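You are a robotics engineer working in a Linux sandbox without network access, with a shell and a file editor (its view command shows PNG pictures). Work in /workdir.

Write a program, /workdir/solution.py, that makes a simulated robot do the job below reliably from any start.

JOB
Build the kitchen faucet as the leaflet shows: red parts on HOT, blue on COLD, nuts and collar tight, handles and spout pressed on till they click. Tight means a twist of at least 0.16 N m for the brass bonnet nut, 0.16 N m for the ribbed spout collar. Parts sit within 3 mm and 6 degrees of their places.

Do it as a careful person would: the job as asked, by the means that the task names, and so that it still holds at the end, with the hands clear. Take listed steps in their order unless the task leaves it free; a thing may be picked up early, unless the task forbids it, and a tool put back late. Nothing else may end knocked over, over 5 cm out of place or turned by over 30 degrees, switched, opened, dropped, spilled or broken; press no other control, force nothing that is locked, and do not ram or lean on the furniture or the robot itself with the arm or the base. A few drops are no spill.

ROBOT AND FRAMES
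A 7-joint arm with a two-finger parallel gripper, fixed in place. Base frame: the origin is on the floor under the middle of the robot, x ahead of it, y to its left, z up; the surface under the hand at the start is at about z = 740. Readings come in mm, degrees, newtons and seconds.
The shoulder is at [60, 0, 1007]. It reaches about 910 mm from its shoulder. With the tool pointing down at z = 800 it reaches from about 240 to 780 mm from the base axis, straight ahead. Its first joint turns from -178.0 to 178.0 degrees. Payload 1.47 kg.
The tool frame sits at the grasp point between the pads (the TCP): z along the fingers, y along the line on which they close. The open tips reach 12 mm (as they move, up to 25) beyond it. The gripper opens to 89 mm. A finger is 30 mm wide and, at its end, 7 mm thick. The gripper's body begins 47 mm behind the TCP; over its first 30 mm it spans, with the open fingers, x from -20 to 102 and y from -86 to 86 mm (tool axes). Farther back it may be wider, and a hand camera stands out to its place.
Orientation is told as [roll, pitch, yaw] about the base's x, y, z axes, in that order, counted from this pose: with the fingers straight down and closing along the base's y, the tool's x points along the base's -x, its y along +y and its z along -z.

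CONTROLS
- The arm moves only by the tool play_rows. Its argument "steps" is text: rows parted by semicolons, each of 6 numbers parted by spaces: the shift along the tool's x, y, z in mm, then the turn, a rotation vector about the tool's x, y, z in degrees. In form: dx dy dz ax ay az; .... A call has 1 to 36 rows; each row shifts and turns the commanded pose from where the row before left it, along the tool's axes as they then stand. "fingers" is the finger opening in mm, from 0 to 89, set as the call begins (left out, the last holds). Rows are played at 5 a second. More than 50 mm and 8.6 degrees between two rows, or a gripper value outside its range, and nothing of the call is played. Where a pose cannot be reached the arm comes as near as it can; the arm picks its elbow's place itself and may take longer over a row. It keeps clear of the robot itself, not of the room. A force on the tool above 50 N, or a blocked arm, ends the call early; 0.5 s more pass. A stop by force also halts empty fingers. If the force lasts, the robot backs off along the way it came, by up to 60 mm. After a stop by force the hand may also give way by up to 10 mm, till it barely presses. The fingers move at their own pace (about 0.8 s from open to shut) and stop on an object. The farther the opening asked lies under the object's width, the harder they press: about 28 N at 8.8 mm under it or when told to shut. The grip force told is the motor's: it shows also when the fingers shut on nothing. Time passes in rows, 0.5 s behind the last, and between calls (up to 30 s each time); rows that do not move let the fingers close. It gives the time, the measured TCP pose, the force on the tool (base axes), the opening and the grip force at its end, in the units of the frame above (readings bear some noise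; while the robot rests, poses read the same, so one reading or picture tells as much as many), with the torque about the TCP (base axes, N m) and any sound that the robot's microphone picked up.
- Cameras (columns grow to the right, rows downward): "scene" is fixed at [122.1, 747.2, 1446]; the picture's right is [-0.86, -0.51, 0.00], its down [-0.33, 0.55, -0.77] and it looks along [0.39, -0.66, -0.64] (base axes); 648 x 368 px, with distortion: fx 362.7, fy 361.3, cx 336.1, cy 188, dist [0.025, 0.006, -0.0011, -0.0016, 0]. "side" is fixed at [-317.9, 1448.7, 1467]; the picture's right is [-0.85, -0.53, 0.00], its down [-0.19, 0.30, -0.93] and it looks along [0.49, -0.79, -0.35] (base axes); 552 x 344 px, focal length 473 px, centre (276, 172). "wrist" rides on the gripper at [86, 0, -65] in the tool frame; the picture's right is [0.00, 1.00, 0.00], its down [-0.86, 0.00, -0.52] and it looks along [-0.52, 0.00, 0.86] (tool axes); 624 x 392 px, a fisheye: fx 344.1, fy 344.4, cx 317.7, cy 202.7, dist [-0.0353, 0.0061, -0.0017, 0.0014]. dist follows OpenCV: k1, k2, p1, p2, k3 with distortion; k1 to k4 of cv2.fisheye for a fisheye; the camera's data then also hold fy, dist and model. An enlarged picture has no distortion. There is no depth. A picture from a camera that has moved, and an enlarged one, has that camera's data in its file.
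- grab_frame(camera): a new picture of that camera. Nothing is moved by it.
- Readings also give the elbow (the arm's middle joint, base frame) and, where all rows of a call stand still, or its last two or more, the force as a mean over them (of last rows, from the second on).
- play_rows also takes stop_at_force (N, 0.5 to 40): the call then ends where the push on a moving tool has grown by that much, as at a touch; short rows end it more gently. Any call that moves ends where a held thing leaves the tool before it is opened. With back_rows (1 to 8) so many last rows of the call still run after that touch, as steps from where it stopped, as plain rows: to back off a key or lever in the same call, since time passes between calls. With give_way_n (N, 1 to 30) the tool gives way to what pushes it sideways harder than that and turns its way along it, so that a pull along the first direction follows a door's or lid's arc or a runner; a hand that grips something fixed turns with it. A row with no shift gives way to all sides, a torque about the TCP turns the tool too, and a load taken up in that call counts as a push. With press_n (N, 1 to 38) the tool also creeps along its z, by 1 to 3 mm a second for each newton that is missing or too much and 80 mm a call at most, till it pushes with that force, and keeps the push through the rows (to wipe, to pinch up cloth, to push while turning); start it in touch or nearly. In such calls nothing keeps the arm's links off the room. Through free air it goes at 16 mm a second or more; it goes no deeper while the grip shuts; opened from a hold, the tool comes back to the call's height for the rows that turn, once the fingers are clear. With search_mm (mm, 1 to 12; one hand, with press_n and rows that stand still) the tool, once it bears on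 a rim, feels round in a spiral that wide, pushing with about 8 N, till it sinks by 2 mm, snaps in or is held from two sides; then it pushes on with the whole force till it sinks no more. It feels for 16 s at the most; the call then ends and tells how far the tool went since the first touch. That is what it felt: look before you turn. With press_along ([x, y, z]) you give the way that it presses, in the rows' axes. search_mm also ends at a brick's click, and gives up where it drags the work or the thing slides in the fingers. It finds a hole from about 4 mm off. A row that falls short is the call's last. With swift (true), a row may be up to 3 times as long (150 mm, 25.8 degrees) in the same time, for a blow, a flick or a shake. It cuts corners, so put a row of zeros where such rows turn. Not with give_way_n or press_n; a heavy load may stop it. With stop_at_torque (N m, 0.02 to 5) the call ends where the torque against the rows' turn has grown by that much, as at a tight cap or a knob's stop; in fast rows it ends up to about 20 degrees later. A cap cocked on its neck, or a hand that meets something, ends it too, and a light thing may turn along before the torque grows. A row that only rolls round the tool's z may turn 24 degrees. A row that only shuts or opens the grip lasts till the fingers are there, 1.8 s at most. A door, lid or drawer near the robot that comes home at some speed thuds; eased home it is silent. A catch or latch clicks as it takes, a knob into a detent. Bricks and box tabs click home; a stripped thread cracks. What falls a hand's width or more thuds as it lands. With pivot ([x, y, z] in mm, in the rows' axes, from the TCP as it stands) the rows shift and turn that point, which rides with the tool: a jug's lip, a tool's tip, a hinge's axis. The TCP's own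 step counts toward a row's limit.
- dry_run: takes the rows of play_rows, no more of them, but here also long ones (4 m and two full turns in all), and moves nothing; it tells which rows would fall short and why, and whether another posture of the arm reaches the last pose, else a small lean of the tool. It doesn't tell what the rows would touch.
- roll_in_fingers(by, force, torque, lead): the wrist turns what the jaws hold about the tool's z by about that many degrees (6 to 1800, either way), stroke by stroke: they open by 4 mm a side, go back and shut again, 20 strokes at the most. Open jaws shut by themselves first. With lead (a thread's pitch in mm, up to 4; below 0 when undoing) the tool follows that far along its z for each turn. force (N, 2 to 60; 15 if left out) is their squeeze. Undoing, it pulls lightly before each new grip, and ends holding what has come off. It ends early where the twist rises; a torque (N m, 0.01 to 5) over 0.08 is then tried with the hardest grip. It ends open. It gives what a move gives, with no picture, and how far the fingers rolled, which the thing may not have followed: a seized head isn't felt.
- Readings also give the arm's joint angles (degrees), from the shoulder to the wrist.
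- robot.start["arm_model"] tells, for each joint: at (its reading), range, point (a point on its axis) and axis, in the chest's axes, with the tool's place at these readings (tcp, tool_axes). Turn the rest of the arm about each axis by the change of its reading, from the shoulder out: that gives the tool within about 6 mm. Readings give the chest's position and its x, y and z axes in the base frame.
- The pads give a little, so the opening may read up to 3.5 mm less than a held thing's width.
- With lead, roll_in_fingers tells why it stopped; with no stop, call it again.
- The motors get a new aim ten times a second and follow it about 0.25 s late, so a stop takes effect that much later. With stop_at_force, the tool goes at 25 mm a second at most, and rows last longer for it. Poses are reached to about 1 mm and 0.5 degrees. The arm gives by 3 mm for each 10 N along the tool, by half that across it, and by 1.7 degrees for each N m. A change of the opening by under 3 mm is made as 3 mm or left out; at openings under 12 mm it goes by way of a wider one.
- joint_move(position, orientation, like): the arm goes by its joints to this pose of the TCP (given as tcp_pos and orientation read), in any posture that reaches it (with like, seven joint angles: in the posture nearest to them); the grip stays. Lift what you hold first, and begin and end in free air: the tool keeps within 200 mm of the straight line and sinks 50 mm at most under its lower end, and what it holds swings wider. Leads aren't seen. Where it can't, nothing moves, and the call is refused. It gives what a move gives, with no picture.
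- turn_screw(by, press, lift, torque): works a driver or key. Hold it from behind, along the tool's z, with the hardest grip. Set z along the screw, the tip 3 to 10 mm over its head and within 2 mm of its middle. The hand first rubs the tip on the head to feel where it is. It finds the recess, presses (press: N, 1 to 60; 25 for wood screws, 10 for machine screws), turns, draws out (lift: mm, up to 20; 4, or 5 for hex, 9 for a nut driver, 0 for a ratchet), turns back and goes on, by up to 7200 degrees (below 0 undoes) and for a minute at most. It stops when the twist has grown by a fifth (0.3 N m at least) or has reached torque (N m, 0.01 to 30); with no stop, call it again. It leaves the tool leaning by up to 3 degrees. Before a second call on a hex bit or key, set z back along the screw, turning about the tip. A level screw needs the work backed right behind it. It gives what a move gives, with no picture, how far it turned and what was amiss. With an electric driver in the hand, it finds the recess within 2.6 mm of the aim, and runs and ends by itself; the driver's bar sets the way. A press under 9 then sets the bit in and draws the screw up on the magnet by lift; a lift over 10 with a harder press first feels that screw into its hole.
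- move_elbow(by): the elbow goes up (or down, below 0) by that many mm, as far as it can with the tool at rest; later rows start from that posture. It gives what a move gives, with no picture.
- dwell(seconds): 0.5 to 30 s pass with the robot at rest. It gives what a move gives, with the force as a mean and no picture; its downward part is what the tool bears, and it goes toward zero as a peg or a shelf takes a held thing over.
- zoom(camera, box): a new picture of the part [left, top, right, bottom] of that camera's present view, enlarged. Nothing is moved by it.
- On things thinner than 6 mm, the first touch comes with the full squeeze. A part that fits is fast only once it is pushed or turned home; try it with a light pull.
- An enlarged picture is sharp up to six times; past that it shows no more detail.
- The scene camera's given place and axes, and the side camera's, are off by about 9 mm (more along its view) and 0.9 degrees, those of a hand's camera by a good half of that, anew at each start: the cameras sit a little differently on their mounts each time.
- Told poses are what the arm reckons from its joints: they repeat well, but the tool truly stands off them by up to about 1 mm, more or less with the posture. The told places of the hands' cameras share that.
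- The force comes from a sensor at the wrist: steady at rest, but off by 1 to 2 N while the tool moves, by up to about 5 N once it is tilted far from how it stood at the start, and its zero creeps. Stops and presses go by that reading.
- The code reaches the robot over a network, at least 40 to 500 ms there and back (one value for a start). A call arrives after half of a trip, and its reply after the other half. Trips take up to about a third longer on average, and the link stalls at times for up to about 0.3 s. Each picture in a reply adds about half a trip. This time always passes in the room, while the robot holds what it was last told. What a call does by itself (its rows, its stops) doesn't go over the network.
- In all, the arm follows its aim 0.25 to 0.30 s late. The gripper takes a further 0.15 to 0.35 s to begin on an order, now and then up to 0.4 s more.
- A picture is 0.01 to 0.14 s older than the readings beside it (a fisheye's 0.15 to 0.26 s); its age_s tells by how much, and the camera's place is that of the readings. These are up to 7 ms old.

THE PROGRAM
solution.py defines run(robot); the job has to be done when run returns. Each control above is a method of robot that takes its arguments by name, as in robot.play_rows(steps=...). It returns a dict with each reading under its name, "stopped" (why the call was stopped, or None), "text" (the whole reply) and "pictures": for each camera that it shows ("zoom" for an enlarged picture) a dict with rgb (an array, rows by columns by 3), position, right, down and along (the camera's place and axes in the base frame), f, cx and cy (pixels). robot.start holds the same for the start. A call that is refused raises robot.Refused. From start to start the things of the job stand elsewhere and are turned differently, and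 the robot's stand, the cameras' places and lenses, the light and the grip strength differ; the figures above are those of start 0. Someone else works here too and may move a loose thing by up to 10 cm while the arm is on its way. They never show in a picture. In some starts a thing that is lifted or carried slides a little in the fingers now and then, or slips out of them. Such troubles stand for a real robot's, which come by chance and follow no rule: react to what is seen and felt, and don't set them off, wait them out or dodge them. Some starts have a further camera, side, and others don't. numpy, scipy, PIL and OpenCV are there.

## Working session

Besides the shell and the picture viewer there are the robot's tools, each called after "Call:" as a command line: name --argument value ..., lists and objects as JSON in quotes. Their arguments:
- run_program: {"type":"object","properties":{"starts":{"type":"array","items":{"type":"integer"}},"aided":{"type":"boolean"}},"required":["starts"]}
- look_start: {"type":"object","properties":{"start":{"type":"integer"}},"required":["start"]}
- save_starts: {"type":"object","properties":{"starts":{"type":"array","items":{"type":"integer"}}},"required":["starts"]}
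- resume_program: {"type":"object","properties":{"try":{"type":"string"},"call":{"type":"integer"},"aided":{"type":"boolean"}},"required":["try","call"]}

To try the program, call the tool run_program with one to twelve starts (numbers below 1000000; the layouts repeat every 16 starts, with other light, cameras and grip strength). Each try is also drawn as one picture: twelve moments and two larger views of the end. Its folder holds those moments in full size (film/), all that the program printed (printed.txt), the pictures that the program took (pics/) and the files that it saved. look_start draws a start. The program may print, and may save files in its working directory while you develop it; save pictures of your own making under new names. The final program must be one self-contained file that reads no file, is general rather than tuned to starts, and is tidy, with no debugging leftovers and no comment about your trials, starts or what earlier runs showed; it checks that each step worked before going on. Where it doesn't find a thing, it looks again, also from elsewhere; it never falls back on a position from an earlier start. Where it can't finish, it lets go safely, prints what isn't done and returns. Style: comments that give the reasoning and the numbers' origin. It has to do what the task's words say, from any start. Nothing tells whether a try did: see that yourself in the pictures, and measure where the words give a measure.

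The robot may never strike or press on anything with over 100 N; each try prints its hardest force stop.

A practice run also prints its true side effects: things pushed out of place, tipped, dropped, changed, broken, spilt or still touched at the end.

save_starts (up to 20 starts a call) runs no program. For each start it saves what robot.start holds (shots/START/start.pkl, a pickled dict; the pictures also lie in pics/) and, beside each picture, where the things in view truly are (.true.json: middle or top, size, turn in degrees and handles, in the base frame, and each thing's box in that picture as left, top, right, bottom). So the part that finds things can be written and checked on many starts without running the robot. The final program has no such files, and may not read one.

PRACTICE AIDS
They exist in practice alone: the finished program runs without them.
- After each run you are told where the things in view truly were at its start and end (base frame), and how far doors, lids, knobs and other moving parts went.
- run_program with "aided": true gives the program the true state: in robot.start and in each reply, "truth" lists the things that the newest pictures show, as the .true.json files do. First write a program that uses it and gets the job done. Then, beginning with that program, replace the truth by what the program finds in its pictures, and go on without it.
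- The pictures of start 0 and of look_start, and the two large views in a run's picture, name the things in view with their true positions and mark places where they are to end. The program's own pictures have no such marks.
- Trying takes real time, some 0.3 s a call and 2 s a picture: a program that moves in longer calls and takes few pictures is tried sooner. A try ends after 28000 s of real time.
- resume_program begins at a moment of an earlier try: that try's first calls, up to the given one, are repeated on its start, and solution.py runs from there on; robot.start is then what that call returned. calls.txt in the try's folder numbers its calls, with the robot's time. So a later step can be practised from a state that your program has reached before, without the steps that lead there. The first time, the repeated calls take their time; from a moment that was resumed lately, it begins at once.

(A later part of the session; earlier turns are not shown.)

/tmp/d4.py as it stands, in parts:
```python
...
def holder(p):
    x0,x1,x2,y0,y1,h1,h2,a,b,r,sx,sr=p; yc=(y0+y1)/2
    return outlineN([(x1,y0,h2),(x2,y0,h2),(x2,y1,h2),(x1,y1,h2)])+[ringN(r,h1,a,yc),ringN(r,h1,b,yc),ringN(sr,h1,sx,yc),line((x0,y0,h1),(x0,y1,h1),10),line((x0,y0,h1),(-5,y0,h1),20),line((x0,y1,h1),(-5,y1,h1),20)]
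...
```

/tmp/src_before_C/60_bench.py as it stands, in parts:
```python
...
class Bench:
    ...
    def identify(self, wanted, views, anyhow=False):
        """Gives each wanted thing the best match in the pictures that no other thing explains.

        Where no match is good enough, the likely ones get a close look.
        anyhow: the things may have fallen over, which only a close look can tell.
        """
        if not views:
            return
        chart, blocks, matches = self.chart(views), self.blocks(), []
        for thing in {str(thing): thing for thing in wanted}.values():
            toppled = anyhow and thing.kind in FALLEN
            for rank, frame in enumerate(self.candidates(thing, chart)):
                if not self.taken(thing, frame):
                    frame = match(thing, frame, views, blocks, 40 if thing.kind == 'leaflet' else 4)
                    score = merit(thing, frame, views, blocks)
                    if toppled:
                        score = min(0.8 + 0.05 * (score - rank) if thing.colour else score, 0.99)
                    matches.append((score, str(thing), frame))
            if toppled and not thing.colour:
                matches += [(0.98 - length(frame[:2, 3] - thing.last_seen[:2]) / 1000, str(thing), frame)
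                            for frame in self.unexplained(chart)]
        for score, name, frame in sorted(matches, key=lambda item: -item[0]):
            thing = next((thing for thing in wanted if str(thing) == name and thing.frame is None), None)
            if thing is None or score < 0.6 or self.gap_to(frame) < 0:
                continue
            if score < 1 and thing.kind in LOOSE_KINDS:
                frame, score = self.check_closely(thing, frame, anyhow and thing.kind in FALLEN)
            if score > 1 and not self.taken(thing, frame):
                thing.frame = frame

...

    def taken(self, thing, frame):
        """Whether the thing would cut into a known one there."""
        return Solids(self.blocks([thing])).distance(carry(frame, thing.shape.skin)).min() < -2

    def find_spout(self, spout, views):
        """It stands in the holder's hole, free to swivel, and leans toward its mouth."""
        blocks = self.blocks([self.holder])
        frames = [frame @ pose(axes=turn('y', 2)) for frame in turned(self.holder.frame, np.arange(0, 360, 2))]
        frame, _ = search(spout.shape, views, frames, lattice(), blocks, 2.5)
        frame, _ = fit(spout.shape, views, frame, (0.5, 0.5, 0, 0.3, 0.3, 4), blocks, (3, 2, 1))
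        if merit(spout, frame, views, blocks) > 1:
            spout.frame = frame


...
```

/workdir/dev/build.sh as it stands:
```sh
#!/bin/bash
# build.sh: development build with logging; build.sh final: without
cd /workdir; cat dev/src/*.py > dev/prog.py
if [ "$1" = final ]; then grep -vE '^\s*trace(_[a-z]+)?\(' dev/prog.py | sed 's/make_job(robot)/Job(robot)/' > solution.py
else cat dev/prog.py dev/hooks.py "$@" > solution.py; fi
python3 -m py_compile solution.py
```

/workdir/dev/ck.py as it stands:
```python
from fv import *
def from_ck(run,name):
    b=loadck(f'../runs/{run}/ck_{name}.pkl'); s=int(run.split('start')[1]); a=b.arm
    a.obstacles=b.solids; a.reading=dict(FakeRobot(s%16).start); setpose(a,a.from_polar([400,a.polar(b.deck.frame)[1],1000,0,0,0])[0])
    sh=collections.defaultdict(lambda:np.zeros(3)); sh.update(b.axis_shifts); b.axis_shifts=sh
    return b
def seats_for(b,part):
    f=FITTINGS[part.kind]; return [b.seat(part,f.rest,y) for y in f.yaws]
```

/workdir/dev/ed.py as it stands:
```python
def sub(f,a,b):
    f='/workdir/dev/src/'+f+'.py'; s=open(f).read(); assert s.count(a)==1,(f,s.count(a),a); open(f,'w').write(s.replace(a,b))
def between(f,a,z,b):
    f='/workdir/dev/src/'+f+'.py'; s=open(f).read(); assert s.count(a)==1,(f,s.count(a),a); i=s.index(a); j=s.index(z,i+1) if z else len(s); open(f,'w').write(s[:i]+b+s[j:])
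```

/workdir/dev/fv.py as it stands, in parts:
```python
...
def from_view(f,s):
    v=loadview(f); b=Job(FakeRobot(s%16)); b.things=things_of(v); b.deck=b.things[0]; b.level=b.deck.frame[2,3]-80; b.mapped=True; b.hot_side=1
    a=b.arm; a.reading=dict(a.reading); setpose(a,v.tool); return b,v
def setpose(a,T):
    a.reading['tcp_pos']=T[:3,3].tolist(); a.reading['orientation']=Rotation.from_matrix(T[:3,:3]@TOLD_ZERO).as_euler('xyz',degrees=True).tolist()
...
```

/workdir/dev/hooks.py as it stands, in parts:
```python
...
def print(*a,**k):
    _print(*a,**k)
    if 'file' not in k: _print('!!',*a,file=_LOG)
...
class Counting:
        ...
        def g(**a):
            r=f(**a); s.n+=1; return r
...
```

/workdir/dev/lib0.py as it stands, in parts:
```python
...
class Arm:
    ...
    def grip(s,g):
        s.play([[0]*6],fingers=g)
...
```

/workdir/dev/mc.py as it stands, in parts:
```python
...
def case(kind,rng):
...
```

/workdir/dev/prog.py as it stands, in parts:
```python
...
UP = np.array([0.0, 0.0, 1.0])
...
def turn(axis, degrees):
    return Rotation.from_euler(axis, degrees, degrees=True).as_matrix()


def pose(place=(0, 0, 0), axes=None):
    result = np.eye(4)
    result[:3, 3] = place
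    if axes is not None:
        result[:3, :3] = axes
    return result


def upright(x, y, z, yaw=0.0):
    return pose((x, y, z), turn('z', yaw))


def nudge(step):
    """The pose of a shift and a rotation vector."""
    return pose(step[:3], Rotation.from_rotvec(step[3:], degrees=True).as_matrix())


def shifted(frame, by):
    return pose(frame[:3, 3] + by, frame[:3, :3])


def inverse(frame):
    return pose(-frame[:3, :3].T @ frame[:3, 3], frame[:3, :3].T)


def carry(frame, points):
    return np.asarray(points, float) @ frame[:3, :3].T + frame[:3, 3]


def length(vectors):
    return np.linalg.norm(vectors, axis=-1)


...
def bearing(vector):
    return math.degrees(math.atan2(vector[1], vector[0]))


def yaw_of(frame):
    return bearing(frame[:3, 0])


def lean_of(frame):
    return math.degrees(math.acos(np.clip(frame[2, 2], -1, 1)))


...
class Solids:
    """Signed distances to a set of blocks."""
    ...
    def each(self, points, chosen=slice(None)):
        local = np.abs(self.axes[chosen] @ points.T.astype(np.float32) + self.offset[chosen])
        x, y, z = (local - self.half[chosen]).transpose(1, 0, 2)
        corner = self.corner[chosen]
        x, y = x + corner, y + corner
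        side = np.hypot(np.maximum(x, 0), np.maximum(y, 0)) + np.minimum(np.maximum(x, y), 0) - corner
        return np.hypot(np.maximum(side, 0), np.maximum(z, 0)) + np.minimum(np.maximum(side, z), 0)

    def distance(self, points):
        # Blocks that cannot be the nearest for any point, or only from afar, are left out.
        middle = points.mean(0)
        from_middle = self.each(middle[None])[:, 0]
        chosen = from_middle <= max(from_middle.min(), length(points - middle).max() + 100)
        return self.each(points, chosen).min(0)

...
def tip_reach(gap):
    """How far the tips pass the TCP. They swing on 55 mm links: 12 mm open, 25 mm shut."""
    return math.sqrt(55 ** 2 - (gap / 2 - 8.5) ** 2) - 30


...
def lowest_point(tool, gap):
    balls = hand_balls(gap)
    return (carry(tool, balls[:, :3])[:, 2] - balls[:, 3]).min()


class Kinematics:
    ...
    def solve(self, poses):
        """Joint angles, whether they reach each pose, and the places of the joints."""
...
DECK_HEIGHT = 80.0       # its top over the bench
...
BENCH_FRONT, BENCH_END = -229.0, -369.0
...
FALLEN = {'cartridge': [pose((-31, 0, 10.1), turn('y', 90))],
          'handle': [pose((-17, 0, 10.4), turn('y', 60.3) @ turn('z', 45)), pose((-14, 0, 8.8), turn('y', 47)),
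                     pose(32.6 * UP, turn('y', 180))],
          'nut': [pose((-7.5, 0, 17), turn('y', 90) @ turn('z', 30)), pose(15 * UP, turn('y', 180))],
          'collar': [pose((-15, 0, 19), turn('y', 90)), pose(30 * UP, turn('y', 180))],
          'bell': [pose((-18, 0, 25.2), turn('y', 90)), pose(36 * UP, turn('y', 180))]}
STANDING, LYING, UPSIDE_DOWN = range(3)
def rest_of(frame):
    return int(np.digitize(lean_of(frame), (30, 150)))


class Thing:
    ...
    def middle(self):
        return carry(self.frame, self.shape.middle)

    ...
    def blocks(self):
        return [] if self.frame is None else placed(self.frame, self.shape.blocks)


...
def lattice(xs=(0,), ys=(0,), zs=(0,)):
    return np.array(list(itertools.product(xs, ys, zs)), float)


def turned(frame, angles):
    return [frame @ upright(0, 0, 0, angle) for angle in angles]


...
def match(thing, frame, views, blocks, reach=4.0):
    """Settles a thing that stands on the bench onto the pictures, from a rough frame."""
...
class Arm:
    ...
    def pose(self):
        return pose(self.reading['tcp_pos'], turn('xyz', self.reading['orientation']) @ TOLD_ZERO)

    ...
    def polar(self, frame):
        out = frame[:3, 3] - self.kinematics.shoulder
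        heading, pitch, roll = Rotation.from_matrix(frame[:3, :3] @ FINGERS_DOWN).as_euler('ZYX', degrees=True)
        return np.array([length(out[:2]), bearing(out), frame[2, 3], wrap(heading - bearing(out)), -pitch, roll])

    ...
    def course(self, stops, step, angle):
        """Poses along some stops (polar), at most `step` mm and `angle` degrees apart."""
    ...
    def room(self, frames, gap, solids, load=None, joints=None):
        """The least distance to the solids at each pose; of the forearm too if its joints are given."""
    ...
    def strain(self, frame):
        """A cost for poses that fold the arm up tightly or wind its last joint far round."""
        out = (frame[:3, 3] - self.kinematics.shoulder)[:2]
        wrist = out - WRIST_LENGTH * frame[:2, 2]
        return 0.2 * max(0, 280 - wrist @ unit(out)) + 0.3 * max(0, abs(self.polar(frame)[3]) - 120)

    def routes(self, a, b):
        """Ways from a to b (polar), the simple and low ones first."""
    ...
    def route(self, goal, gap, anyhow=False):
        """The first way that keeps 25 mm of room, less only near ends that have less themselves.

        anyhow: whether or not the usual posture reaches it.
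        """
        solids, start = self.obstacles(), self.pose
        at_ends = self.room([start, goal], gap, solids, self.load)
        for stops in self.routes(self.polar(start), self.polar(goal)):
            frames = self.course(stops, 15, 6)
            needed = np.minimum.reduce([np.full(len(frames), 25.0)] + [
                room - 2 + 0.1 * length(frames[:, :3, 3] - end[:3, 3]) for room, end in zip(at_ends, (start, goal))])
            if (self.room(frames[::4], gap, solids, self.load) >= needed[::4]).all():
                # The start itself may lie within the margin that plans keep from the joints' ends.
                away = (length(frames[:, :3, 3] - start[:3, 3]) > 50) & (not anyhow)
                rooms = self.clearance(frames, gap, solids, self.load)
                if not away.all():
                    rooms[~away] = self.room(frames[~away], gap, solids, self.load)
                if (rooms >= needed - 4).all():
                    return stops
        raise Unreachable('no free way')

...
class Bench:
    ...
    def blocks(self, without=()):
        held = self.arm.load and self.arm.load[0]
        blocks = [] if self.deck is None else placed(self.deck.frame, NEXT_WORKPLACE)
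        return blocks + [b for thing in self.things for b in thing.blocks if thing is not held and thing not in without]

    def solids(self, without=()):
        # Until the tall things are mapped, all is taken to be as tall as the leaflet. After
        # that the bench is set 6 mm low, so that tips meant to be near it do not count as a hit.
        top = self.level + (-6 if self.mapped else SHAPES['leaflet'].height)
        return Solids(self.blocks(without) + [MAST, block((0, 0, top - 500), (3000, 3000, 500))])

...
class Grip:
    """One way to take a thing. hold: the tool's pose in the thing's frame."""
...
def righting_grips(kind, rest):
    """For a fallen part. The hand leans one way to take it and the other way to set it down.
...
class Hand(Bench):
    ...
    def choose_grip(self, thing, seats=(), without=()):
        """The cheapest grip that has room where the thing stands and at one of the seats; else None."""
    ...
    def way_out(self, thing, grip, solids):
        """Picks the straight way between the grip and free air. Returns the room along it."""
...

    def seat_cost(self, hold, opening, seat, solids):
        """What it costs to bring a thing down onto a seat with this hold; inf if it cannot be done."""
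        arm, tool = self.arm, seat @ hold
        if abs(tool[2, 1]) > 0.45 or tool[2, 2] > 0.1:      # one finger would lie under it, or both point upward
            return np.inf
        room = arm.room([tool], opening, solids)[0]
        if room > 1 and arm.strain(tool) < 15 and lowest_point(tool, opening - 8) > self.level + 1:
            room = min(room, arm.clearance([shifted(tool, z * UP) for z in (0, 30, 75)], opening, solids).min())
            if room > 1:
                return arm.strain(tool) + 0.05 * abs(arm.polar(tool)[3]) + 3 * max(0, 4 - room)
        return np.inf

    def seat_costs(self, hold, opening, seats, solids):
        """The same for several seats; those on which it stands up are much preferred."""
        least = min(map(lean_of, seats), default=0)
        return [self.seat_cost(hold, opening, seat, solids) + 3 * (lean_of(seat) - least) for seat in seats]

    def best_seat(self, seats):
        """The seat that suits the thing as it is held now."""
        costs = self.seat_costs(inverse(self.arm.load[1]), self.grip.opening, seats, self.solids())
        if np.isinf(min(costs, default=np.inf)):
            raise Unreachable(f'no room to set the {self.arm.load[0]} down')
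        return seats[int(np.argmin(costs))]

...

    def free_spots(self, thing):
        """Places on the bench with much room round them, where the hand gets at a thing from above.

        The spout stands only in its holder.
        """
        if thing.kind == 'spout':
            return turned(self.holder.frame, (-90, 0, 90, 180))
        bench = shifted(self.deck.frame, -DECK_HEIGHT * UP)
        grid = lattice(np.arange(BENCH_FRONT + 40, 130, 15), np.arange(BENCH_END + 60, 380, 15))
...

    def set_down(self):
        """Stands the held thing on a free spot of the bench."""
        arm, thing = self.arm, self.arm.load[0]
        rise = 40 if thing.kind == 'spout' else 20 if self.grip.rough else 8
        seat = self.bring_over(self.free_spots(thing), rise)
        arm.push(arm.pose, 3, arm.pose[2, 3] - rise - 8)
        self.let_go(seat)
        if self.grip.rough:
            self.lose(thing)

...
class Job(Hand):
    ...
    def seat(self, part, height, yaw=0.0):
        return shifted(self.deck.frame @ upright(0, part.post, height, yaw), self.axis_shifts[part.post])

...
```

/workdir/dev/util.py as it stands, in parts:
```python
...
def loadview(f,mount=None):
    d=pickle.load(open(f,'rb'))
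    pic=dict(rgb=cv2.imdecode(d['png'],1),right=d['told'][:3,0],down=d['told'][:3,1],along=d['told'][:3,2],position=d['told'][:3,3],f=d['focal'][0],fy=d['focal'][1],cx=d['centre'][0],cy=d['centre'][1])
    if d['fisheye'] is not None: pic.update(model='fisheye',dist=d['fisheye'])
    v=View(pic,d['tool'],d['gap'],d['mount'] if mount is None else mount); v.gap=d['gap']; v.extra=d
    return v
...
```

```bash
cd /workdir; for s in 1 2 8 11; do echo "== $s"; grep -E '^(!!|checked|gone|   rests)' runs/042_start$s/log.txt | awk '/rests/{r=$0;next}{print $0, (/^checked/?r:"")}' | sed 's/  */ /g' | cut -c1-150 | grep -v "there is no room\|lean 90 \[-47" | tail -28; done
```

```text
== 1
checked red cartridge 33 [393.92 120.77] 90 1.93 rests [0.09 0.12 0.38 0.09 0.11]
!! red cartridge lean 90 [-92. 41.] view 33 
checked red cartridge 40 [454.55 355.13] 90 1.74 rests [0.09 0.17 0.17 0.39 0.13]
!! OK red cartridge 185 
checked blue cartridge 54 [378.09 -52.67] 90 2.25 rests [0.09 0.09 0.51 0.09 0.25]
!! blue cartridge lean 90 [-128. -147.] view 54 
!! OK blue cartridge 264 
checked red handle 92 [ 577.77 -104.93] 0 0.54 rests [0.1 0.08 0.08 0.11 0.14 0.09 0.1 0.11 0.07 0.29]
checked red handle 94 [ 466.95 -272.85] 0 0.0 rests [0.06 0.06 0.06 0.06 0.05 0.06 0.07 0.08 0.07 0.08]
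checked red handle 96 [ 522.62 -271.44] 0 0.0 rests [0.1 0.05 0.08 0.06 0.08 0.1 0.05 0.07 0.06 0.1 ]
checked red handle 100 [ 577.41 -105.74] 0 0.54 rests [0.11 0.07 0.09 0.1 0.13 0.09 0.09 0.1 0.08 0.28]
checked red handle 108 [ 578.59 -105.26] 0 0.53 rests [0.1 0.07 0.08 0.1 0.12 0.07 0.09 0.11 0.08 0.27]
checked red handle 116 [ 578.74 -105.41] 0 0.57 rests [0.11 0.09 0.11 0.12 0.15 0.11 0.09 0.1 0.09 0.3 ]
checked red handle 124 [586.08 -91.15] 0 0.66 rests [0.12 0.11 0.11 0.09 0.13 0.09 0.08 0.09 0.1 0.29]
!! FAILED red handle not found: red handle 
== 2
checked red cartridge 34 [249.74 465.72] 90 2.18 rests [0.05 0.1 0.21 0.56 0.11]
checked red cartridge 38 [249.75 465.61] 90 1.88 rests [0.09 0.16 0.02 0.56 0.22]
checked red cartridge 42 [249.76 465.62] 90 1.86 rests [0.09 0.13 0.02 0.56 0.26]
checked red cartridge 46 [249.8 465.88] 90 1.85 rests [0.09 0.13 0.03 0.55 0.24]
checked red cartridge 50 [249.94 465.66] 90 1.81 rests [0.1 0.1 0.03 0.53 0.22]
checked red cartridge 54 [249.88 465.69] 90 1.86 rests [0.07 0.11 0.01 0.55 0.22]
checked red cartridge 60 [249.83 465.79] 90 1.87 rests [0.07 0.14 0.01 0.55 0.26]
checked blue cartridge 68 [577.08 378.8 ] 0 0.0 rests [0.05 0.07 0.03 0.04 0.04]
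checked blue cartridge 70 [190.87 418.04] 90 2.63 rests [0.1 0.17 0.66 0.11 0.19]
checked blue cartridge 74 [580.55 378.44] 0 0.46 rests [0.06 0.07 0.03 0.04 0.02]
checked blue cartridge 76 [190.78 418.2 ] 90 2.65 rests [0.1 0.16 0.65 0.14 0.19]
checked blue cartridge 84 [190.68 418.13] 90 2.72 rests [0.12 0.18 0.69 0.1 0.2 ]
checked blue cartridge 86 [614.84 17.65] 0 0.0 rests [0.07 0.07 0.12 0.08 0.05]
checked blue cartridge 94 [190.81 418.21] 90 2.7 rests [0.11 0.16 0.69 0.1 0.15]
checked blue cartridge 96 [616.84 16.73] 0 0.0 rests [0.07 0.07 0.12 0.07 0.05]
checked blue cartridge 104 [190.88 417.97] 90 2.69 rests [0.1 0.16 0.68 0.11 0.18]
!! FAILED blue cartridge not found: blue cartridge 
checked red handle 111 [296.28 292.96] 0 0.66 rests [0.1 0.09 0.09 0.14 0.07 0.1 0.1 0.1 0.07 0.16]
checked red handle 113 [213.4 413.34] 0 0.0 rests [0.05 0.13 0.07 0.06 0.07 0.08 0.06 0.05 0.04 0.07]
checked red handle 117 [296.37 293.26] 0 0.65 rests [0.11 0.09 0.11 0.15 0.09 0.11 0.09 0.11 0.06 0.14]
checked red handle 119 [212.77 416.15] 0 0.0 rests [0.06 0.16 0.07 0.05 0.06 0.08 0.06 0.04 0.05 0.08]
checked red handle 121 [617.19 132.57] 0 0.0 rests [0.07 0.06 0.05 0.05 0.08 0.07 0.06 0.05 0.05 0.07]
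checked red handle 129 [296.52 293.24] 0 0.52 rests [0.1 0.1 0.11 0.14 0.08 0.11 0.1 0.12 0.07 0.14]
checked red handle 137 [295.83 293.22] 0 0.65 rests [0.11 0.1 0.11 0.14 0.08 0.1 0.09 0.1 0.06 0.15]
checked red handle 145 [296.34 292.71] 0 0.53 rests [0.09 0.1 0.08 0.13 0.09 0.12 0.09 0.1 0.06 0.18]
!! FAILED red handle not found: red handle 
== 8
checked red cartridge 58 [556.51 228.95] 0 0.72 rests [0.12 0.3 0.16 0.12 0.2 ]
checked red cartridge 66 [542.54 232.05] 0 0.68 rests [0.1 0.31 0.17 0.11 0.19]
!! FAILED red cartridge not found: red cartridge 
checked blue cartridge 74 [448.37 269.86] 0 0.39 rests [0.05 0.16 0.1 0.32 0.05]
checked blue cartridge 78 [456.21 259.3 ] 0 0.0 rests [0.06 0.09 0.09 0.34 0.07]
checked blue cartridge 80 [705.12 106.93] 0 0.0 rests [0.08 0.07 0.12 0.07 0.13]
checked blue cartridge 82 [707.76 139.48] 0 0.0 rests [0.03 0.04 0.04 0.03 0.06]
checked blue cartridge 84 [644.96 670.93] 0 0.0 rests [0. 0.08 0.01 0.09 0.01]
checked blue cartridge 92 [446.63 268.8 ] 0 0.42 rests [0.06 0.12 0.11 0.34 0.07]
checked blue cartridge 94 [431.66 272.16] 0 0.0 rests [0.05 0.08 0.11 0.32 0.09]
checked blue cartridge 102 [451.35 276.31] 0 0.44 rests [0.06 0.12 0.1 0.31 0.05]
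checked blue cartridge 104 [427.47 280.73] 0 0.0 rests [0.04 0.09 0.11 0.33 0.13]
checked blue cartridge 112 [451.32 276.01] 0 0.44 rests [0.06 0.02 0.08 0.33 0.04]
checked blue cartridge 114 [430.89 270.41] 0 0.0 rests [0.06 0.1 0.09 0.35 0.15]
!! FAILED blue cartridge not found: blue cartridge 
checked red handle 122 [414.85 285.31] 0 0.55 rests [0.09 0.11 0.33 0.13 0.12 0.11 0.08 0.08 0.09 0.08]
checked red handle 124 [552.8 228.14] 0 0.58 rests [0.09 0.12 0.13 0.08 0.1 0.11 0.12 0.1 0.09 0.09]
checked red handle 126 [514.42 1.49] 0 0.0 rests [0.04 0.05 0.05 0.07 0.05 0.03 0.05 0.04 0.04 0.04]
checked red handle 128 [297.19 182.01] 0 0.0 rests [0.04 0.1 0.03 0.05 0.02 0.06 0.05 0.03 0.04 0.06]
checked red handle 132 [414.83 285.97] 0 0.54 rests [0.09 0.13 0.31 0.12 0.12 0.1 0.12 0.08 0.08 0.09]
checked red handle 134 [552.73 227.66] 0 0.57 rests [0.09 0.12 0.13 0.09 0.1 0.1 0.11 0.1 0.11 0.12]
checked red handle 136 [729.92 51.99] 0 0.0 rests [0.05 0.09 0.05 0.04 0.09 0.04 0.05 0.06 0.05 0.05]
checked red handle 144 [397.73 280.83] 0 0.52 rests [0.09 0.15 0.29 0.14 0.13 0.09 0.14 0.08 0.1 0.11]
checked red handle 146 [552.82 228.05] 0 0.6 rests [0.1 0.12 0.13 0.08 0.1 0.11 0.12 0.08 0.1 0.09]
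checked red handle 154 [408.48 281.33] 0 0.49 rests [0.09 0.14 0.3 0.13 0.14 0.1 0.13 0.1 0.08 0.08]
checked red handle 162 [553.44 227.91] 0 0.58 rests [0.09 0.13 0.13 0.07 0.1 0.1 0.11 0.09 0.11 0.13]
checked red handle 164 [397.66 281.19] 0 0.48 rests [0.09 0.14 0.31 0.12 0.13 0.08 0.12 0.1 0.08 0.09]
!! FAILED red handle not found: red handle 
== 11
checked red cartridge 34 [384.82 12.99] 0 0.0 rests [0.09 0.13 0.12 0.11 0.11]
checked red cartridge 36 [310.26 122.31] 0 0.0 rests [0.04 0.13 0.11 0.12 0.11]
checked red cartridge 40 [384.7 13.81] 0 0.0 rests [0.09 0.13 0.11 0.09 0.08]
checked red cartridge 42 [ 522.99 -253.97] 0 0.0 rests [0.06 0.07 0.15 0.11 0.15]
checked red cartridge 50 [384.69 13.8 ] 0 0.0 rests [0.09 0.12 0.11 0.09 0.1 ]
checked red cartridge 52 [ 435.01 -310.89] 0 0.0 rests [0.07 0.08 0.13 0.08 0.09]
!! FAILED red cartridge not found: red cartridge 
checked blue cartridge 71 [422.96 4.15] 90 2.33 rests [0.07 0.16 0.13 0.41 0.22]
checked blue cartridge 73 [ 454.69 -308.53] 0 0.0 rests [0.07 0.07 0.11 0.07 0.14]
checked blue cartridge 75 [ 453.73 -268.8 ] 0 0.0 rests [0.08 0.09 0.14 0.1 0.1 ]
checked blue cartridge 77 [ 429.2 -271.19] 0 0.0 rests [0.08 0.06 0.15 0.09 0.17]
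checked blue cartridge 81 [422.91 3.69] 90 2.22 rests [0.08 0.16 0.2 0.39 0.2 ]
checked blue cartridge 83 [ 455.4 -306.39] 0 0.0 rests [0.08 0.07 0.06 0.1 0.15]
checked blue cartridge 85 [ 461.16 -290.34] 0 0.0 rests [0.09 0.08 0.11 0.08 0.17]
checked blue cartridge 87 [ 504.87 -225.12] 0 0.0 rests [0.04 0.06 0.13 0.05 0.16]
checked blue cartridge 95 [423.14 4.25] 90 2.26 rests [0.08 0.12 0.14 0.39 0.22]
checked blue cartridge 97 [ 448.91 -306.95] 0 0.0 rests [0.08 0.06 0.07 0.06 0.17]
checked blue cartridge 105 [423.5 4.24] 90 2.25 rests [0.09 0.12 0.13 0.39 0.22]
checked blue cartridge 113 [423.44 4.33] 90 2.42 rests [0.08 0.16 0.14 0.43 0.23]
!! FAILED blue cartridge not found: blue cartridge 
checked red handle 121 [475.3 -23.88] 60 1.67 rests [0.08 0.14 0.36 0.14 0.13 0.11 0.11 0.06 0.09 0.08]
!! red handle lean 60 [ -68. -180.] view 121 
checked red handle 128 [462.44 485.8 ] 60 2.04 rests [0.08 0.1 0.17 0.12 0.42 0.11 0.1 0.11 0.11 0.09]
!! OK red handle 195 
```

```bash
cd /workdir && grep -vE '^      (p|q) ' runs/042_start4/log.txt | cut -c1-210 | sed -n '/lean 90 \[-110/,$p' | head -24; echo; grep -vE '^      (p|q) ' runs/042_start5/log.txt | cut -c1-190 | sed -n '/red handle lean 60 \[ -83/,$p' | head -30; grep -E "^grip|^moving" runs/042_start1/log.txt runs/042_start11/log.txt | cut -d: -f2 | uniq | tr '\n' ';'
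```

```text
!!    red cartridge lean 90 [-110. -320.] view 33
grip red cartridge 468.6 (0, np.float64(55.470824436390004), np.float64(63.470824436390004), 467)
moving aside red cartridge
grip red cartridge 468.6 (0, np.float64(55.470824436390004), np.float64(63.470824436390004), 467)
   rests [0.11 0.71]
close red cartridge 35 3.14 [0.   1.12 0.98] 0.1
   rests [0.02 0.58]
close red cartridge 36 2.31 [ 0.    0.37 -0.41] 0.1
   rests [0.08 0.16 0.1  0.46 0.12]
checked red cartridge 40 [601.19 362.07] 90 1.99
grip red cartridge 407.6 (np.int64(-89), 20, 34, 133)
moving aside red cartridge
grip red cartridge 407.6 (np.int64(-89), 20, 34, 133)
   rests [0.05 0.72]
close red cartridge 42 2.8 [ 0.   -0.94 -0.65] 0.0
   rests [0.03 0.66]
close red cartridge 43 2.45 [ 0.    0.11 -0.45] 0.1
  in hand red cartridge 44 2.05 [0.64 0.56] [-4.24 -0.1   3.8 ] [ 0.   -1.06  0.  ]
  in hand red cartridge 45 2.29 [0.65 0.56] [ 0.13 -0.02 -0.35] [ 0.   -0.03 -0.  ]
grip red cartridge 391.1 (np.int64(-70), 20, 34, 114)
moving aside red cartridge
grip red cartridge 391.1 (np.int64(-70), 20, 34, 114)
   rests [0.08 0.69]
close red cartridge 47 3.05 [-0.    1.9  -3.75] 0.3

!!    red handle lean 60 [ -83. -277.] view 57
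grip red handle 464.9 (0, np.float64(40.76714914787654), np.float64(48.76714914787654), 453)
moving aside red handle
grip red handle 464.9 (0, np.float64(40.76714914787654), np.float64(48.76714914787654), 453)
   rests [0.08 0.5  0.14 0.07]
close red handle 59 2.1 [-0.15  0.33 -0.6 ] 0.1
   rests [0.08 0.57 0.12 0.07]
close red handle 60 2.54 [ 0.27  0.34 -0.08] 0.1
   rests [0.09 0.41 0.13 0.12 0.41 0.14 0.1  0.07 0.13 0.1 ]
checked red handle 64 [145.35 587.41] 60 2.09
grip red handle -7.8 (np.int64(30), 45, 59, -12)
moving aside red handle
grip red handle -7.8 (np.int64(30), 45, 59, -12)
   rests [0.09 0.51 0.08 0.14]
close red handle 66 2.22 [0.55 0.12 0.53] 0.4
   rests [0.05 0.34 0.08 0.11]
close red handle 67 0.37 [  8.55 -11.9    4.36] 68.9
!!     the red handle is not where it was
    reach_in < grasp < _grasp2 < take < move_aside < make_room < run
  ## at failure 637.9 [171.0, 586.8, 849.5] [0.0, -30.3, 178.2] F [-0.4, 0.5, -0.5] M [-0.07, -0.03, 0.01] gap 58.8 
!!    red handle lean 60 [ -1. 342.] view 67
grip red handle -7.8 (np.int64(30), 45, 59, -12)
moving aside red handle
grip red handle -7.8 (np.int64(30), 45, 59, -12)
   rests [0.12 0.55 0.11 0.17]
close red handle 69 2.32 [ 0.19  0.33 -0.17] 0.0
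   rests [0.07 0.43 0.09 0.12]
close red handle 70 1.85 [ 0.08 -0.19  0.33] 0.6
  in hand red handle 71 2.2 [0.62 0.54 0.48] [-0.91  0.01  2.16] [-0.   3.1  0. ]
  in hand red handle 72 2.32 [0.56 0.49 0.45] [-0.32  0.21  0.16] [ 0.   -0.02 -0.  ]
grip red cartridge 10.3 (-10, 16, 30, 10);grip red cartridge 499.6 (30, np.float64(55.95965010414966), np.float64(63.95965010414966), 498);moving aside red cartridge;grip red cartridge 499.6 (30, np.float64(55.95965010414966), np.float64(63.95965010414966), 498);grip red cartridge 85.2 (np.int64(-40), 20, 34, 84);moving aside red cartridge;grip red cartridge 85.2 (np.int64(-40), 20, 34, 84);grip red cartridge 2.3 (0, 16, 30, 0);grip blue cartridge 2.5 (0, 16, 30, 0);grip blue cartridge 408.1 (np.int64(-89), 20, 34, 133);moving aside blue cartridge;grip blue cartridge 408.1 (np.int64(-89), 20, 34, 133);grip blue cartridge 391.1 (np.int64(-70), 20, 34, 114);moving aside blue cartridge;grip blue cartridge 391.1 (np.int64(-70), 20, 34, 114);moving aside blue cartridge;grip blue cartridge 391.1 (np.int64(-70), 20, 34, 114);moving aside blue cartridge;grip blue cartridge 391.1 (np.int64(-70), 20, 34, 114);grip blue cartridge 88.7 (np.int64(-40), 20, 34, 84);moving aside blue cartridge;grip blue cartridge 88.7 (np.int64(-40), 20, 34, 84);grip blue cartridge 2.5 (0, 16, 30, 0);grip red handle 3.0 (0, 45, 59, 0);grip red cartridge 27.6 (-20, 16, 30, 20);grip blue cartridge 2.6 (0, 16, 30, 0);grip red handle 0.8 (0, 45, 59, 0);grip red handle 488.3 (-10, np.float64(44.540583063622634), np.float64(52.540583063622634), 467);moving aside red handle;grip red handle 488.3 (-10, np.float64(44.540583063622634), np.float64(52.540583063622634), 467);grip red handle -6.8 (np.int64(-30), 45, 59, -12);moving aside red handle;grip red handle -6.8 (np.int64(-30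), 45, 59, -12);grip red handle 2.1 (0, 45, 59, 0);
```

```bash
cd /workdir && grep -vE '^      (p|q) |rests|in hand|^close' runs/042_start4/log.txt | cut -c1-210 | sed -n '/-70), 20, 34, 114/,$p' | uniq | head -16; ls runs/042_start4/film | head -20
```

```text
grip red cartridge 391.1 (np.int64(-70), 20, 34, 114)
moving aside red cartridge
grip red cartridge 391.1 (np.int64(-70), 20, 34, 114)
!!     no free way
    route < travel < bring_over < set_down < move_aside < make_room < run
  ## at failure 386.7 [-39.4, 536.5, 851.5] [0.2, 20.0, -168.6] F [0.1, 0.2, -0.5] M [-0.02, 0.01, 0.0] gap 19.5 
!!     no free way
    route < travel < bring_over < set_down < run
  ## at failure 386.7 [-39.4, 536.5, 851.5] [0.2, 20.0, -168.6] F [0.1, 0.2, -0.5] M [-0.02, 0.01, 0.0] gap 19.5 
!!     no free way
    route < travel < bring_over < set_down < run
  ## at failure 386.7 [-39.4, 536.5, 851.5] [0.2, 20.0, -168.6] F [0.1, 0.2, -0.5] M [-0.02, 0.01, 0.0] gap 19.5 
!!     no free way
    route < travel < bring_over < set_down < run
  ## at failure 386.7 [-39.4, 536.5, 851.5] [0.2, 20.0, -168.6] F [0.1, 0.2, -0.5] M [-0.02, 0.01, 0.0] gap 19.5 
!!     no free way
00_0s.png
01_57s.png
02_142s.png
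03_226s.png
04_355s.png
05_569s.png
06_783s.png
07_1025s.png
08_1264s.png
09_1560s.png
10_1919s.png
11_2279s.png
```

```bash
cd /workdir/dev && ls ../runs/042_start4/view0{48,49,50,51}.pkl; cat > x.py <<'E'
from ck import *
for n in (48,49,50):
    v=loadview(f'../runs/042_start4/view{n:03d}.pkl'); print(n,v.extra['load'] is not None, v.tool[:3,3])
b,v=from_view('../runs/042_start4/view049.pkl',4); a=b.arm; L=v.extra['load']
t=[t for t in b.things if str(t)=='red cartridge'][0]; a.load=(t,L[2]); a.reading['finger_gap']=19.5
b.grip=Grip(0,20,np.zeros(3),0,0); b.holder=[t for t in b.things if t.kind=='holder'][0]
print(a.polar(a.pose),a.kinematics.solve([a.pose])[:2])
seats=b.free_spots(t); seat=b.best_seat(seats); goal=shifted(seat,23*UP)@inverse(L[2]); print(a.polar(goal),a.kinematics.solve([goal])[:2],lean_of(seat))
print(a.room([a.pose,goal],19.5,b.solids(),a.load))
for st in itertools.islice(a.routes(a.polar(a.pose),a.polar(goal)),0,60,6):
    fr=a.course(st,15,6); q,ok,_=a.kinematics.solve(fr); print(len(st),round(st[1][2]),ok.mean().round(2),a.room(fr,19.5,b.solids(),a.load).min().round(), q[~ok][:1].round())
E
python3 x.py
```

```text
../runs/042_start4/view048.pkl
../runs/042_start4/view049.pkl
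../runs/042_start4/view050.pkl
../runs/042_start4/view051.pkl
48 False [-40.3 536.6 851.8]
49 False [-40.3 536.6 851.8]
50 False [-39.6 537.1 793.6]Traceback (most recent call last):
  File "/workdir/dev/x.py", line 5, in <module>
    t=[t for t in b.things if str(t)=='red cartridge'][0]; a.load=(t,L[2]); a.reading['finger_gap']=19.5
                                                                     ~^^^
TypeError: 'NoneType' object is not subscriptable
```

```bash
cd /workdir/dev && grep -vE '^      (p|q) ' ../runs/042_start4/log.txt | cut -c1-150 | sed -n '/close red cartridge 47/,/no free way/p' | uniq | head -20; sed -i 's/for n in (48,49,50)/for n in (51,52)/; s/view049/view052/' x.py; python3 x.py
```

```text
close red cartridge 47 3.05 [-0.    1.9  -3.75] 0.3
grip red cartridge 391.1 (np.int64(-70), 20, 34, 114)
   rests [0.11 0.69]
close red cartridge 49 3.06 [ 0.   -0.07 -0.17] 0.1
   rests [0.08 0.71]
close red cartridge 50 3.19 [ 0.   -0.01 -0.08] 0.0
  in hand red cartridge 51 2.71 [0.71 0.61] [-1.98 -0.37  2.06] [ 0.   -1.26 -0.  ]
!!     no free way
51 True [-39.4 536.5 851.5]
52 True [364.3 273.3 874.6]
[408.93  41.94 874.6   78.16   0.1    0.1 ] (array([[ 41.88,  -3.86,   0.  , 137.7 ,   0.17,  46.23, -78.32]]), array([ True]))
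[547.35 100.89 796.82 -88.93  21.26   0.  ] (array([[107.73,  29.63,   0.  , 107.21, -28.5 ,  49.08, 115.78]]), array([ True])) 89.99999999999999
[22.45 29.19]
2 797 1.0 -10.0 []
6 900 1.0 26.0 []
6 940 1.0 29.0 []
6 940 1.0 29.0 []
6 940 1.0 29.0 []
6 940 1.0 29.0 []
6 1060 1.0 29.0 []
6 1060 1.0 29.0 []
6 1060 1.0 29.0 []
6 1100 1.0 29.0 []
```

```bash
cd /workdir/dev && sed -i 's/view052/view051/' x.py; python3 x.py
```

```text
51 True [-39.4 536.5 851.5]
52 True [364.3 273.3 874.6]
[545.64 100.51 851.5  -89.11  20.    -0.2 ] (array([[107.42,  23.77,   0.  , 106.26, -24.52,  54.95, 111.16]]), array([ True]))
[547.7  100.98 794.3  -89.01  20.     0.  ] (array([[107.35,  29.73,   0.  , 107.4 , -27.18,  48.17, 114.65]]), array([ True])) 89.99999999999999
[71.27 29.19]
2 794 1.0 29.0 []
6 900 1.0 29.0 []
6 940 1.0 29.0 []
6 940 1.0 29.0 []
6 940 1.0 29.0 []
6 940 1.0 29.0 []
6 1060 1.0 29.0 []
6 1060 1.0 29.0 []
6 1060 1.0 29.0 []
6 1100 1.0 29.0 []
```

```bash
cd /workdir/dev && python3 - <<'E'
s=open('x.py').read()
s=s.replace("b.grip=","pads=pose((0,0,tip_reach(19.5)-10)); H=pads@nudge(np.array([-1.98,-.37,2.06,0,-1.26,0]))@inverse(pads)@L[2]; L=(0,0,H); a.load=(t,H); b.grip=")
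s+="\ntry: print(len(a.route(goal,19.5)))\nexcept Trouble as e: print(e)\n"
open('x.py','w').write(s)
E
python3 x.py
```

```text
51 True [-39.4 536.5 851.5]
52 True [364.3 273.3 874.6]
[545.64 100.51 851.5  -89.11  20.    -0.2 ] (array([[107.42,  23.77,   0.  , 106.26, -24.52,  54.95, 111.16]]), array([ True]))
[547.35 100.89 796.82 -88.93  21.26   0.  ] (array([[107.74,  29.63,   0.  , 107.21, -28.51,  49.08, 115.78]]), array([ True])) 89.99999999999999
[70.1  29.19]
2 797 1.0 29.0 []
6 900 1.0 29.0 []
6 940 1.0 29.0 []
6 940 1.0 29.0 []
6 940 1.0 29.0 []
6 940 1.0 29.0 []
6 1060 1.0 29.0 []
6 1060 1.0 29.0 []
6 1060 1.0 29.0 []
6 1100 1.0 29.0 []
no free way
```

```bash
cd /workdir && python3 - <<'E'
import sys; sys.path.insert(0,'dev')
from ed import *
sub('50_motion',"at_ends = self.room([start, goal], gap, solids, self.load)","at_ends = self.room([start, goal], gap, solids, self.load, self.kinematics.solve([start, goal])[2])")
between('80_hand',"    def free_spots(self, thing):","    def set_down(self):",'''    def roomy_places(self, thing, most):
        """Points on the bench with much room round them, the best first."""
        grid = lattice(np.arange(BENCH_FRONT + 40, 130, 15), np.arange(BENCH_END + 60, 380, 15))
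        points = carry(self.deck.frame, grid - DECK_HEIGHT * UP)
        solids = Solids(self.blocks([thing]) + self.reserved)
        # The hand is wider higher up, so tall things count from farther off.
        room = np.min([solids.each(points + z * UP).min(0) - extra for z, extra in ((10, 0), (70, 35), (130, 60))], 0)
        reach = length((points - self.arm.kinematics.shoulder)[:, :2])
        # The hand reaches the bench best at about 490 mm; leaning far, as it does to right a part, hardly elsewhere.
        awkward = np.maximum(0, np.abs(reach - 490) - (60 if thing.fallen else 140))
        worth = np.minimum(room, 65) - 0.3 * awkward - 0.02 * length(points - self.arm.pose[:3, 3])
        # A part that falls bounces or rolls some 50 mm, so the bench's edges are shunned.
        worth -= 0.5 * np.maximum(0, 85 - np.minimum(grid[:, 0] - BENCH_FRONT, grid[:, 1] - BENCH_END))
        places = []
        for index in np.argsort(-worth):
            if room[index] > 35 and len(places) < most and all(length(points[index] - place) > 60 for place in places):
                places.append(points[index])
        return places

    def free_spots(self, thing):
        """Seats on the bench for a thing that is to be put aside or set upright. The spout stands only in its holder."""
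        if thing.kind == 'spout':
            return turned(self.holder.frame, (-90, 0, 90, 180))
        places, yaws = self.roomy_places(thing, 8), (90, 270) if thing.kind == 'plate' else range(0, 360, 45)
        seats = [upright(*place, yaw_of(self.deck.frame) + yaw) for place in places[:3] for yaw in yaws]
        if not thing.fallen:
            return seats
        as_it_lies = inverse(upright(*thing.middle[:2], self.level, bearing(thing.frame[:3, 2]))) @ thing.frame
        if self.arm.load and self.grip.rough:
            return [seat @ as_it_lies for seat in seats]
        # A fallen part may have to be carried off as it lies, or laid on its side, before it can be turned up.
        rests = [as_it_lies]
        if rest_of(thing.frame) == UPSIDE_DOWN:
            side = turn('y', 90) @ turn('z', thing.shape.period / 2)
            rests.insert(0, pose(-(thing.shape.skin @ side[2]).min() * UP, side))
        onward = seats
        for rest in rests:
            onward = self.halts(thing, [upright(*place, yaw) @ rest for place in places for yaw in range(0, 360, 30)], onward)
            seats = seats + onward
        return seats

    def halts(self, thing, frames, onward):
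        """The first few of these poses of a fallen part from which one grip takes it to one of the onward seats."""
        solids = self.solids([thing])

        def suits(grip, seats):
            return any(self.seat_cost(grip.hold, grip.opening + 6, seat, solids) < np.inf for seat in seats)

        leads_on = functools.cache(lambda grip: suits(grip, onward))
        good = (frame for frame in frames
                if any(suits(grip, [frame]) and leads_on(grip) for grip in righting_grips(thing.kind, rest_of(frame))))
        spins = range(0, 360, int(thing.shape.period) or 30) if rest_of(thing.frame) == UPSIDE_DOWN else (0,)
        return [seat for frame in itertools.islice(good, 8) for seat in turned(frame, spins)]

''')
E
dev/build.sh; cd dev; cat > mc2.py <<'E'
# how many carries till it stands
from mc import *
for kind in sys.argv[1].split(','):
    out=[]; t0=time.time()
    for i in range(int(sys.argv[2])):
        s,b,t,q=case(kind,np.random.default_rng([i,len(kind),1])); a=b.arm; path=[round(lean_of(t.frame))]
        for n in range(6):
            goals=b.free_spots(t); g=b.choose_grip(t,goals)
            if g is None: path.append('X'); break
            setpose(a,shifted(t.frame@g.hold,80*UP)); a.load=(t,inverse(g.hold)); b.grip=g
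            try: seat=b.best_seat(b.free_spots(t))
            except Trouble: path.append('noseat'); break
            a.load=None; t.frame=seat; setpose(a,shifted(seat@g.hold,80*UP))
            if g.rough: t.frame=upright(*t.middle[:2],b.level,np.random.uniform(0,360))@inverse(upright(*t.middle[:2],b.level))@t.frame
            elif rest_of(seat)==LYING and kind=='handle' and lean_of(seat)>80: t.frame=upright(*t.middle[:2],b.level,bearing(seat[:3,2]))@FALLEN[kind][0]
            path.append(('r' if g.rough else '')+str(round(lean_of(t.frame))))
            if not t.fallen: break
        out.append('>'.join(map(str,path)))
    print(kind,round((time.time()-t0)/len(out)),'s:',' '.join(out),flush=True)
E
(timeout 560 python3 mc2.py cartridge,nut 14 & timeout 560 python3 mc2.py handle,collar,bell 10; wait)
```

```text
handle 2 s: 180>60>0 47>r47>0 180>60>0 60>0 47>0 60>0 60>0 47>0 180>60>0 47>0
collar 7 s: 180>X 180>90>0 90>90>0 180>90>0 180>90>0 90>r90>r90>0 90>r90>0 90>r90>0 180>90>0 180>r180>90>0
cartridge 10 s: 90>X 90>0 90>90>0 90>90>0 90>r90>90>0 90>r90>0 90>0 90>90>0 90>0 90>90>90>90>90>90>90 90>90>0 90>r90>90>0 90>0 90>90>0
nut 3 s: 180>90>0 90>0 180>r180>90>0 180>r180>90>0 90>r90>r90>0 180>r180>90>0 90>r90>0 90>r90>0 90>0 90>r90>0 90>0 180>r180>90>0 90>0 180>r180>90>0
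bell 16 s: 90>0 90>0 180>90>0 180>90>0 180>90>0 90>r90>0 180>90>0 90>0 180>90>0 180>90>0
```

```bash
cd /workdir/dev; cat > x.py <<'E'
from mc import *
kind='cartridge'
s,b,t,q=case(kind,np.random.default_rng([9,len(kind),1])); a=b.arm; print(s,q)
for n in range(4):
    goals=b.free_spots(t); g=b.choose_grip(t,goals); st=[x for x in goals if lean_of(x)<5]; so=b.solids([t])
    print(n,len(goals),g.pitch,g.cost,np.round(carry(inverse(b.deck.frame),t.middle)),round(bearing(t.frame[:3,2])))
    if n:
      for h in righting_grips(kind,1):
        if b.seat_cost(h.hold,h.opening+6,t.frame,so)<np.inf and min(b.seat_costs(h.hold,h.opening+6,st,so))<np.inf:
            T=t.frame@h.hold; print('   ',h.pitch,h.cost,a.room([T],h.opening,so),lowest_point(T,h.width)-b.level,b.way_out(t,h,so))
    setpose(a,shifted(t.frame@g.hold,80*UP)); a.load=(t,inverse(g.hold)); b.grip=g
    seat=b.best_seat(b.free_spots(t)); a.load=None; t.frame=seat; setpose(a,shifted(seat@g.hold,80*UP))
E
python3 x.py
```

```text
Traceback (most recent call last):
  File "/workdir/dev/x.py", line 1, in <module>
    from mc import *
  File "/workdir/dev/mc.py", line 4, in <module>
    kinds=sys.argv[1].split(','); N=int(sys.argv[2]); rng=np.random.default_rng(int(sys.argv[3]) if len(sys.argv)>3 else 0)
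          ~~~~~~~~^^^
IndexError: list index out of range
```

```bash
cd /workdir/dev; python3 x.py cartridge 1
```

```text
11 [ -67.71 -315.95  -69.9 ]
0 32 89 133.0 [ -68. -316.  -70.] 35
1 32 89 133.0 [-159.  126.  -70.] 30
    50 97.0 [1.09] 2.289795292853455 1.085662841796875
    50 109.0 [1.09] 2.289795292853455 1.085662841796875
2 32 89 133.0 [-159.  126.  -70.] 30
    50 97.0 [1.09] 2.289795292853455 1.085662841796875
    50 109.0 [1.09] 2.289795292853455 1.085662841796875
3 32 89 133.0 [-159.  126.  -70.] 30
    50 97.0 [1.09] 2.289795292853455 1.085662841796875
    50 109.0 [1.09] 2.289795292853455 1.085662841796875
```

```bash
cd /workdir && python3 - <<'E'
import sys; sys.path.insert(0,'dev')
from ed import *
sub('80_hand','''    def seat_cost(self, hold, opening, seat, solids):
        """What it costs to bring a thing down onto a seat with this hold; inf if it cannot be done."""''','''    def seat_cost(self, hold, opening, seat, solids, least=1.0):
        """What it costs to bring a thing down onto a seat with this hold; inf if that leaves not even the least room."""''')
sub('80_hand',"if room > 1 and arm.strain(tool) < 15","if room > least and arm.strain(tool) < 15")
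sub('80_hand',"            if room > 1:\n                return arm.strain","            if room > least:\n                return arm.strain")
sub('80_hand',"self.seat_cost(grip.hold, grip.opening + 6, seat, solids) < np.inf","self.seat_cost(grip.hold, grip.opening, seat, solids, 6) < np.inf")
E
dev/build.sh; cd dev; (timeout 560 python3 mc2.py cartridge 40 & timeout 560 python3 mc2.py handle,nut,collar,bell 12; wait)
```

```text
handle 3 s: 180>60>0 47>r47>0 180>60>0 60>0 47>0 60>0 60>0 47>0 180>60>0 47>0 180>60>0 60>0
nut 4 s: 180>90>0 90>0 180>r180>90>0 180>r180>90>0 90>r90>0 180>r180>90>0 90>r90>0 90>r90>0 90>0 90>r90>90>0 90>0 180>r180>90>0
collar 8 s: 180>X 180>90>0 90>90>0 180>90>0 180>90>0 90>r90>r90>0 90>r90>0 90>r90>0 180>90>0 180>r180>90>0 180>r180>90>0 90>r90>r90>0
bell 16 s: 90>0 90>0 180>90>0 180>90>0 180>90>0 90>r90>90>0 180>90>0 90>0 180>90>0 180>90>0 180>90>0 90>90>0
cartridge 10 s: 90>X 90>0 90>90>0 90>90>0 90>r90>90>0 90>r90>0 90>0 90>90>0 90>0 90>90>0 90>90>0 90>r90>90>0 90>0 90>90>0 90>90>0 90>90>0 90>90>0 90>X 90>0 90>r90>90>0 90>0 90>90>0 90>90>0 90>r90>0 90>r90>0 90>90>0 90>90>0 90>90>0 90>r90>90>0 90>r90>90>0 90>r90>0 90>r90>90>0 90>0 90>r90>90>0 90>r90>0 90>90>0 90>X 90>0 90>X 90>r90>0
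```

```bash
cd /workdir && python3 - <<'E'
import sys; sys.path.insert(0,'dev')
from ed import *
sub('60_bench',"                if not self.taken(thing, frame):\n                    frame = match(","                if toppled or not self.taken(thing, frame):\n                    frame = match(")
sub('60_bench',"            if score > 1 and not self.taken(thing, frame):\n","            if score > 1 and not self.taken(thing, frame, 8 if anyhow else 2):     # a falling part may push another aside\n")
between('60_bench',"    def taken(self, thing, frame):","    def find_spout",'''    def taken(self, thing, frame, depth=2.0):
        """Whether the thing would cut so deep into a known one there."""
        return Solids(self.blocks([thing])).distance(carry(frame, thing.shape.skin)).min() < -depth

''')
E
sed -n '/def identify/,/def unexplained/p' dev/src/60_bench.py | head -5; grep -n "TOPPLED_AGREEMENT" dev/src/*
```

```text
    def identify(self, wanted, views, anyhow=False):
        """Gives each wanted thing the best match in the pictures that no other thing explains.

        Where no match is good enough, the likely ones get a close look.
        anyhow: the things may have fallen over, which only a close look can tell.
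dev/src/45_finding.py:84:TOPPLED_AGREEMENT = 0.35        # chrome on its side mirrors the bench
dev/src/45_finding.py:91:    least = LEAST_AGREEMENT[thing.kind] if rest_of(frame) == STANDING else min(LEAST_AGREEMENT[thing.kind], TOPPLED_AGREEMENT)
dev/src/60_bench.py:271:        frame = frames[int(np.argmax(scores)) if max(scores) > TOPPLED_AGREEMENT else 0]
```

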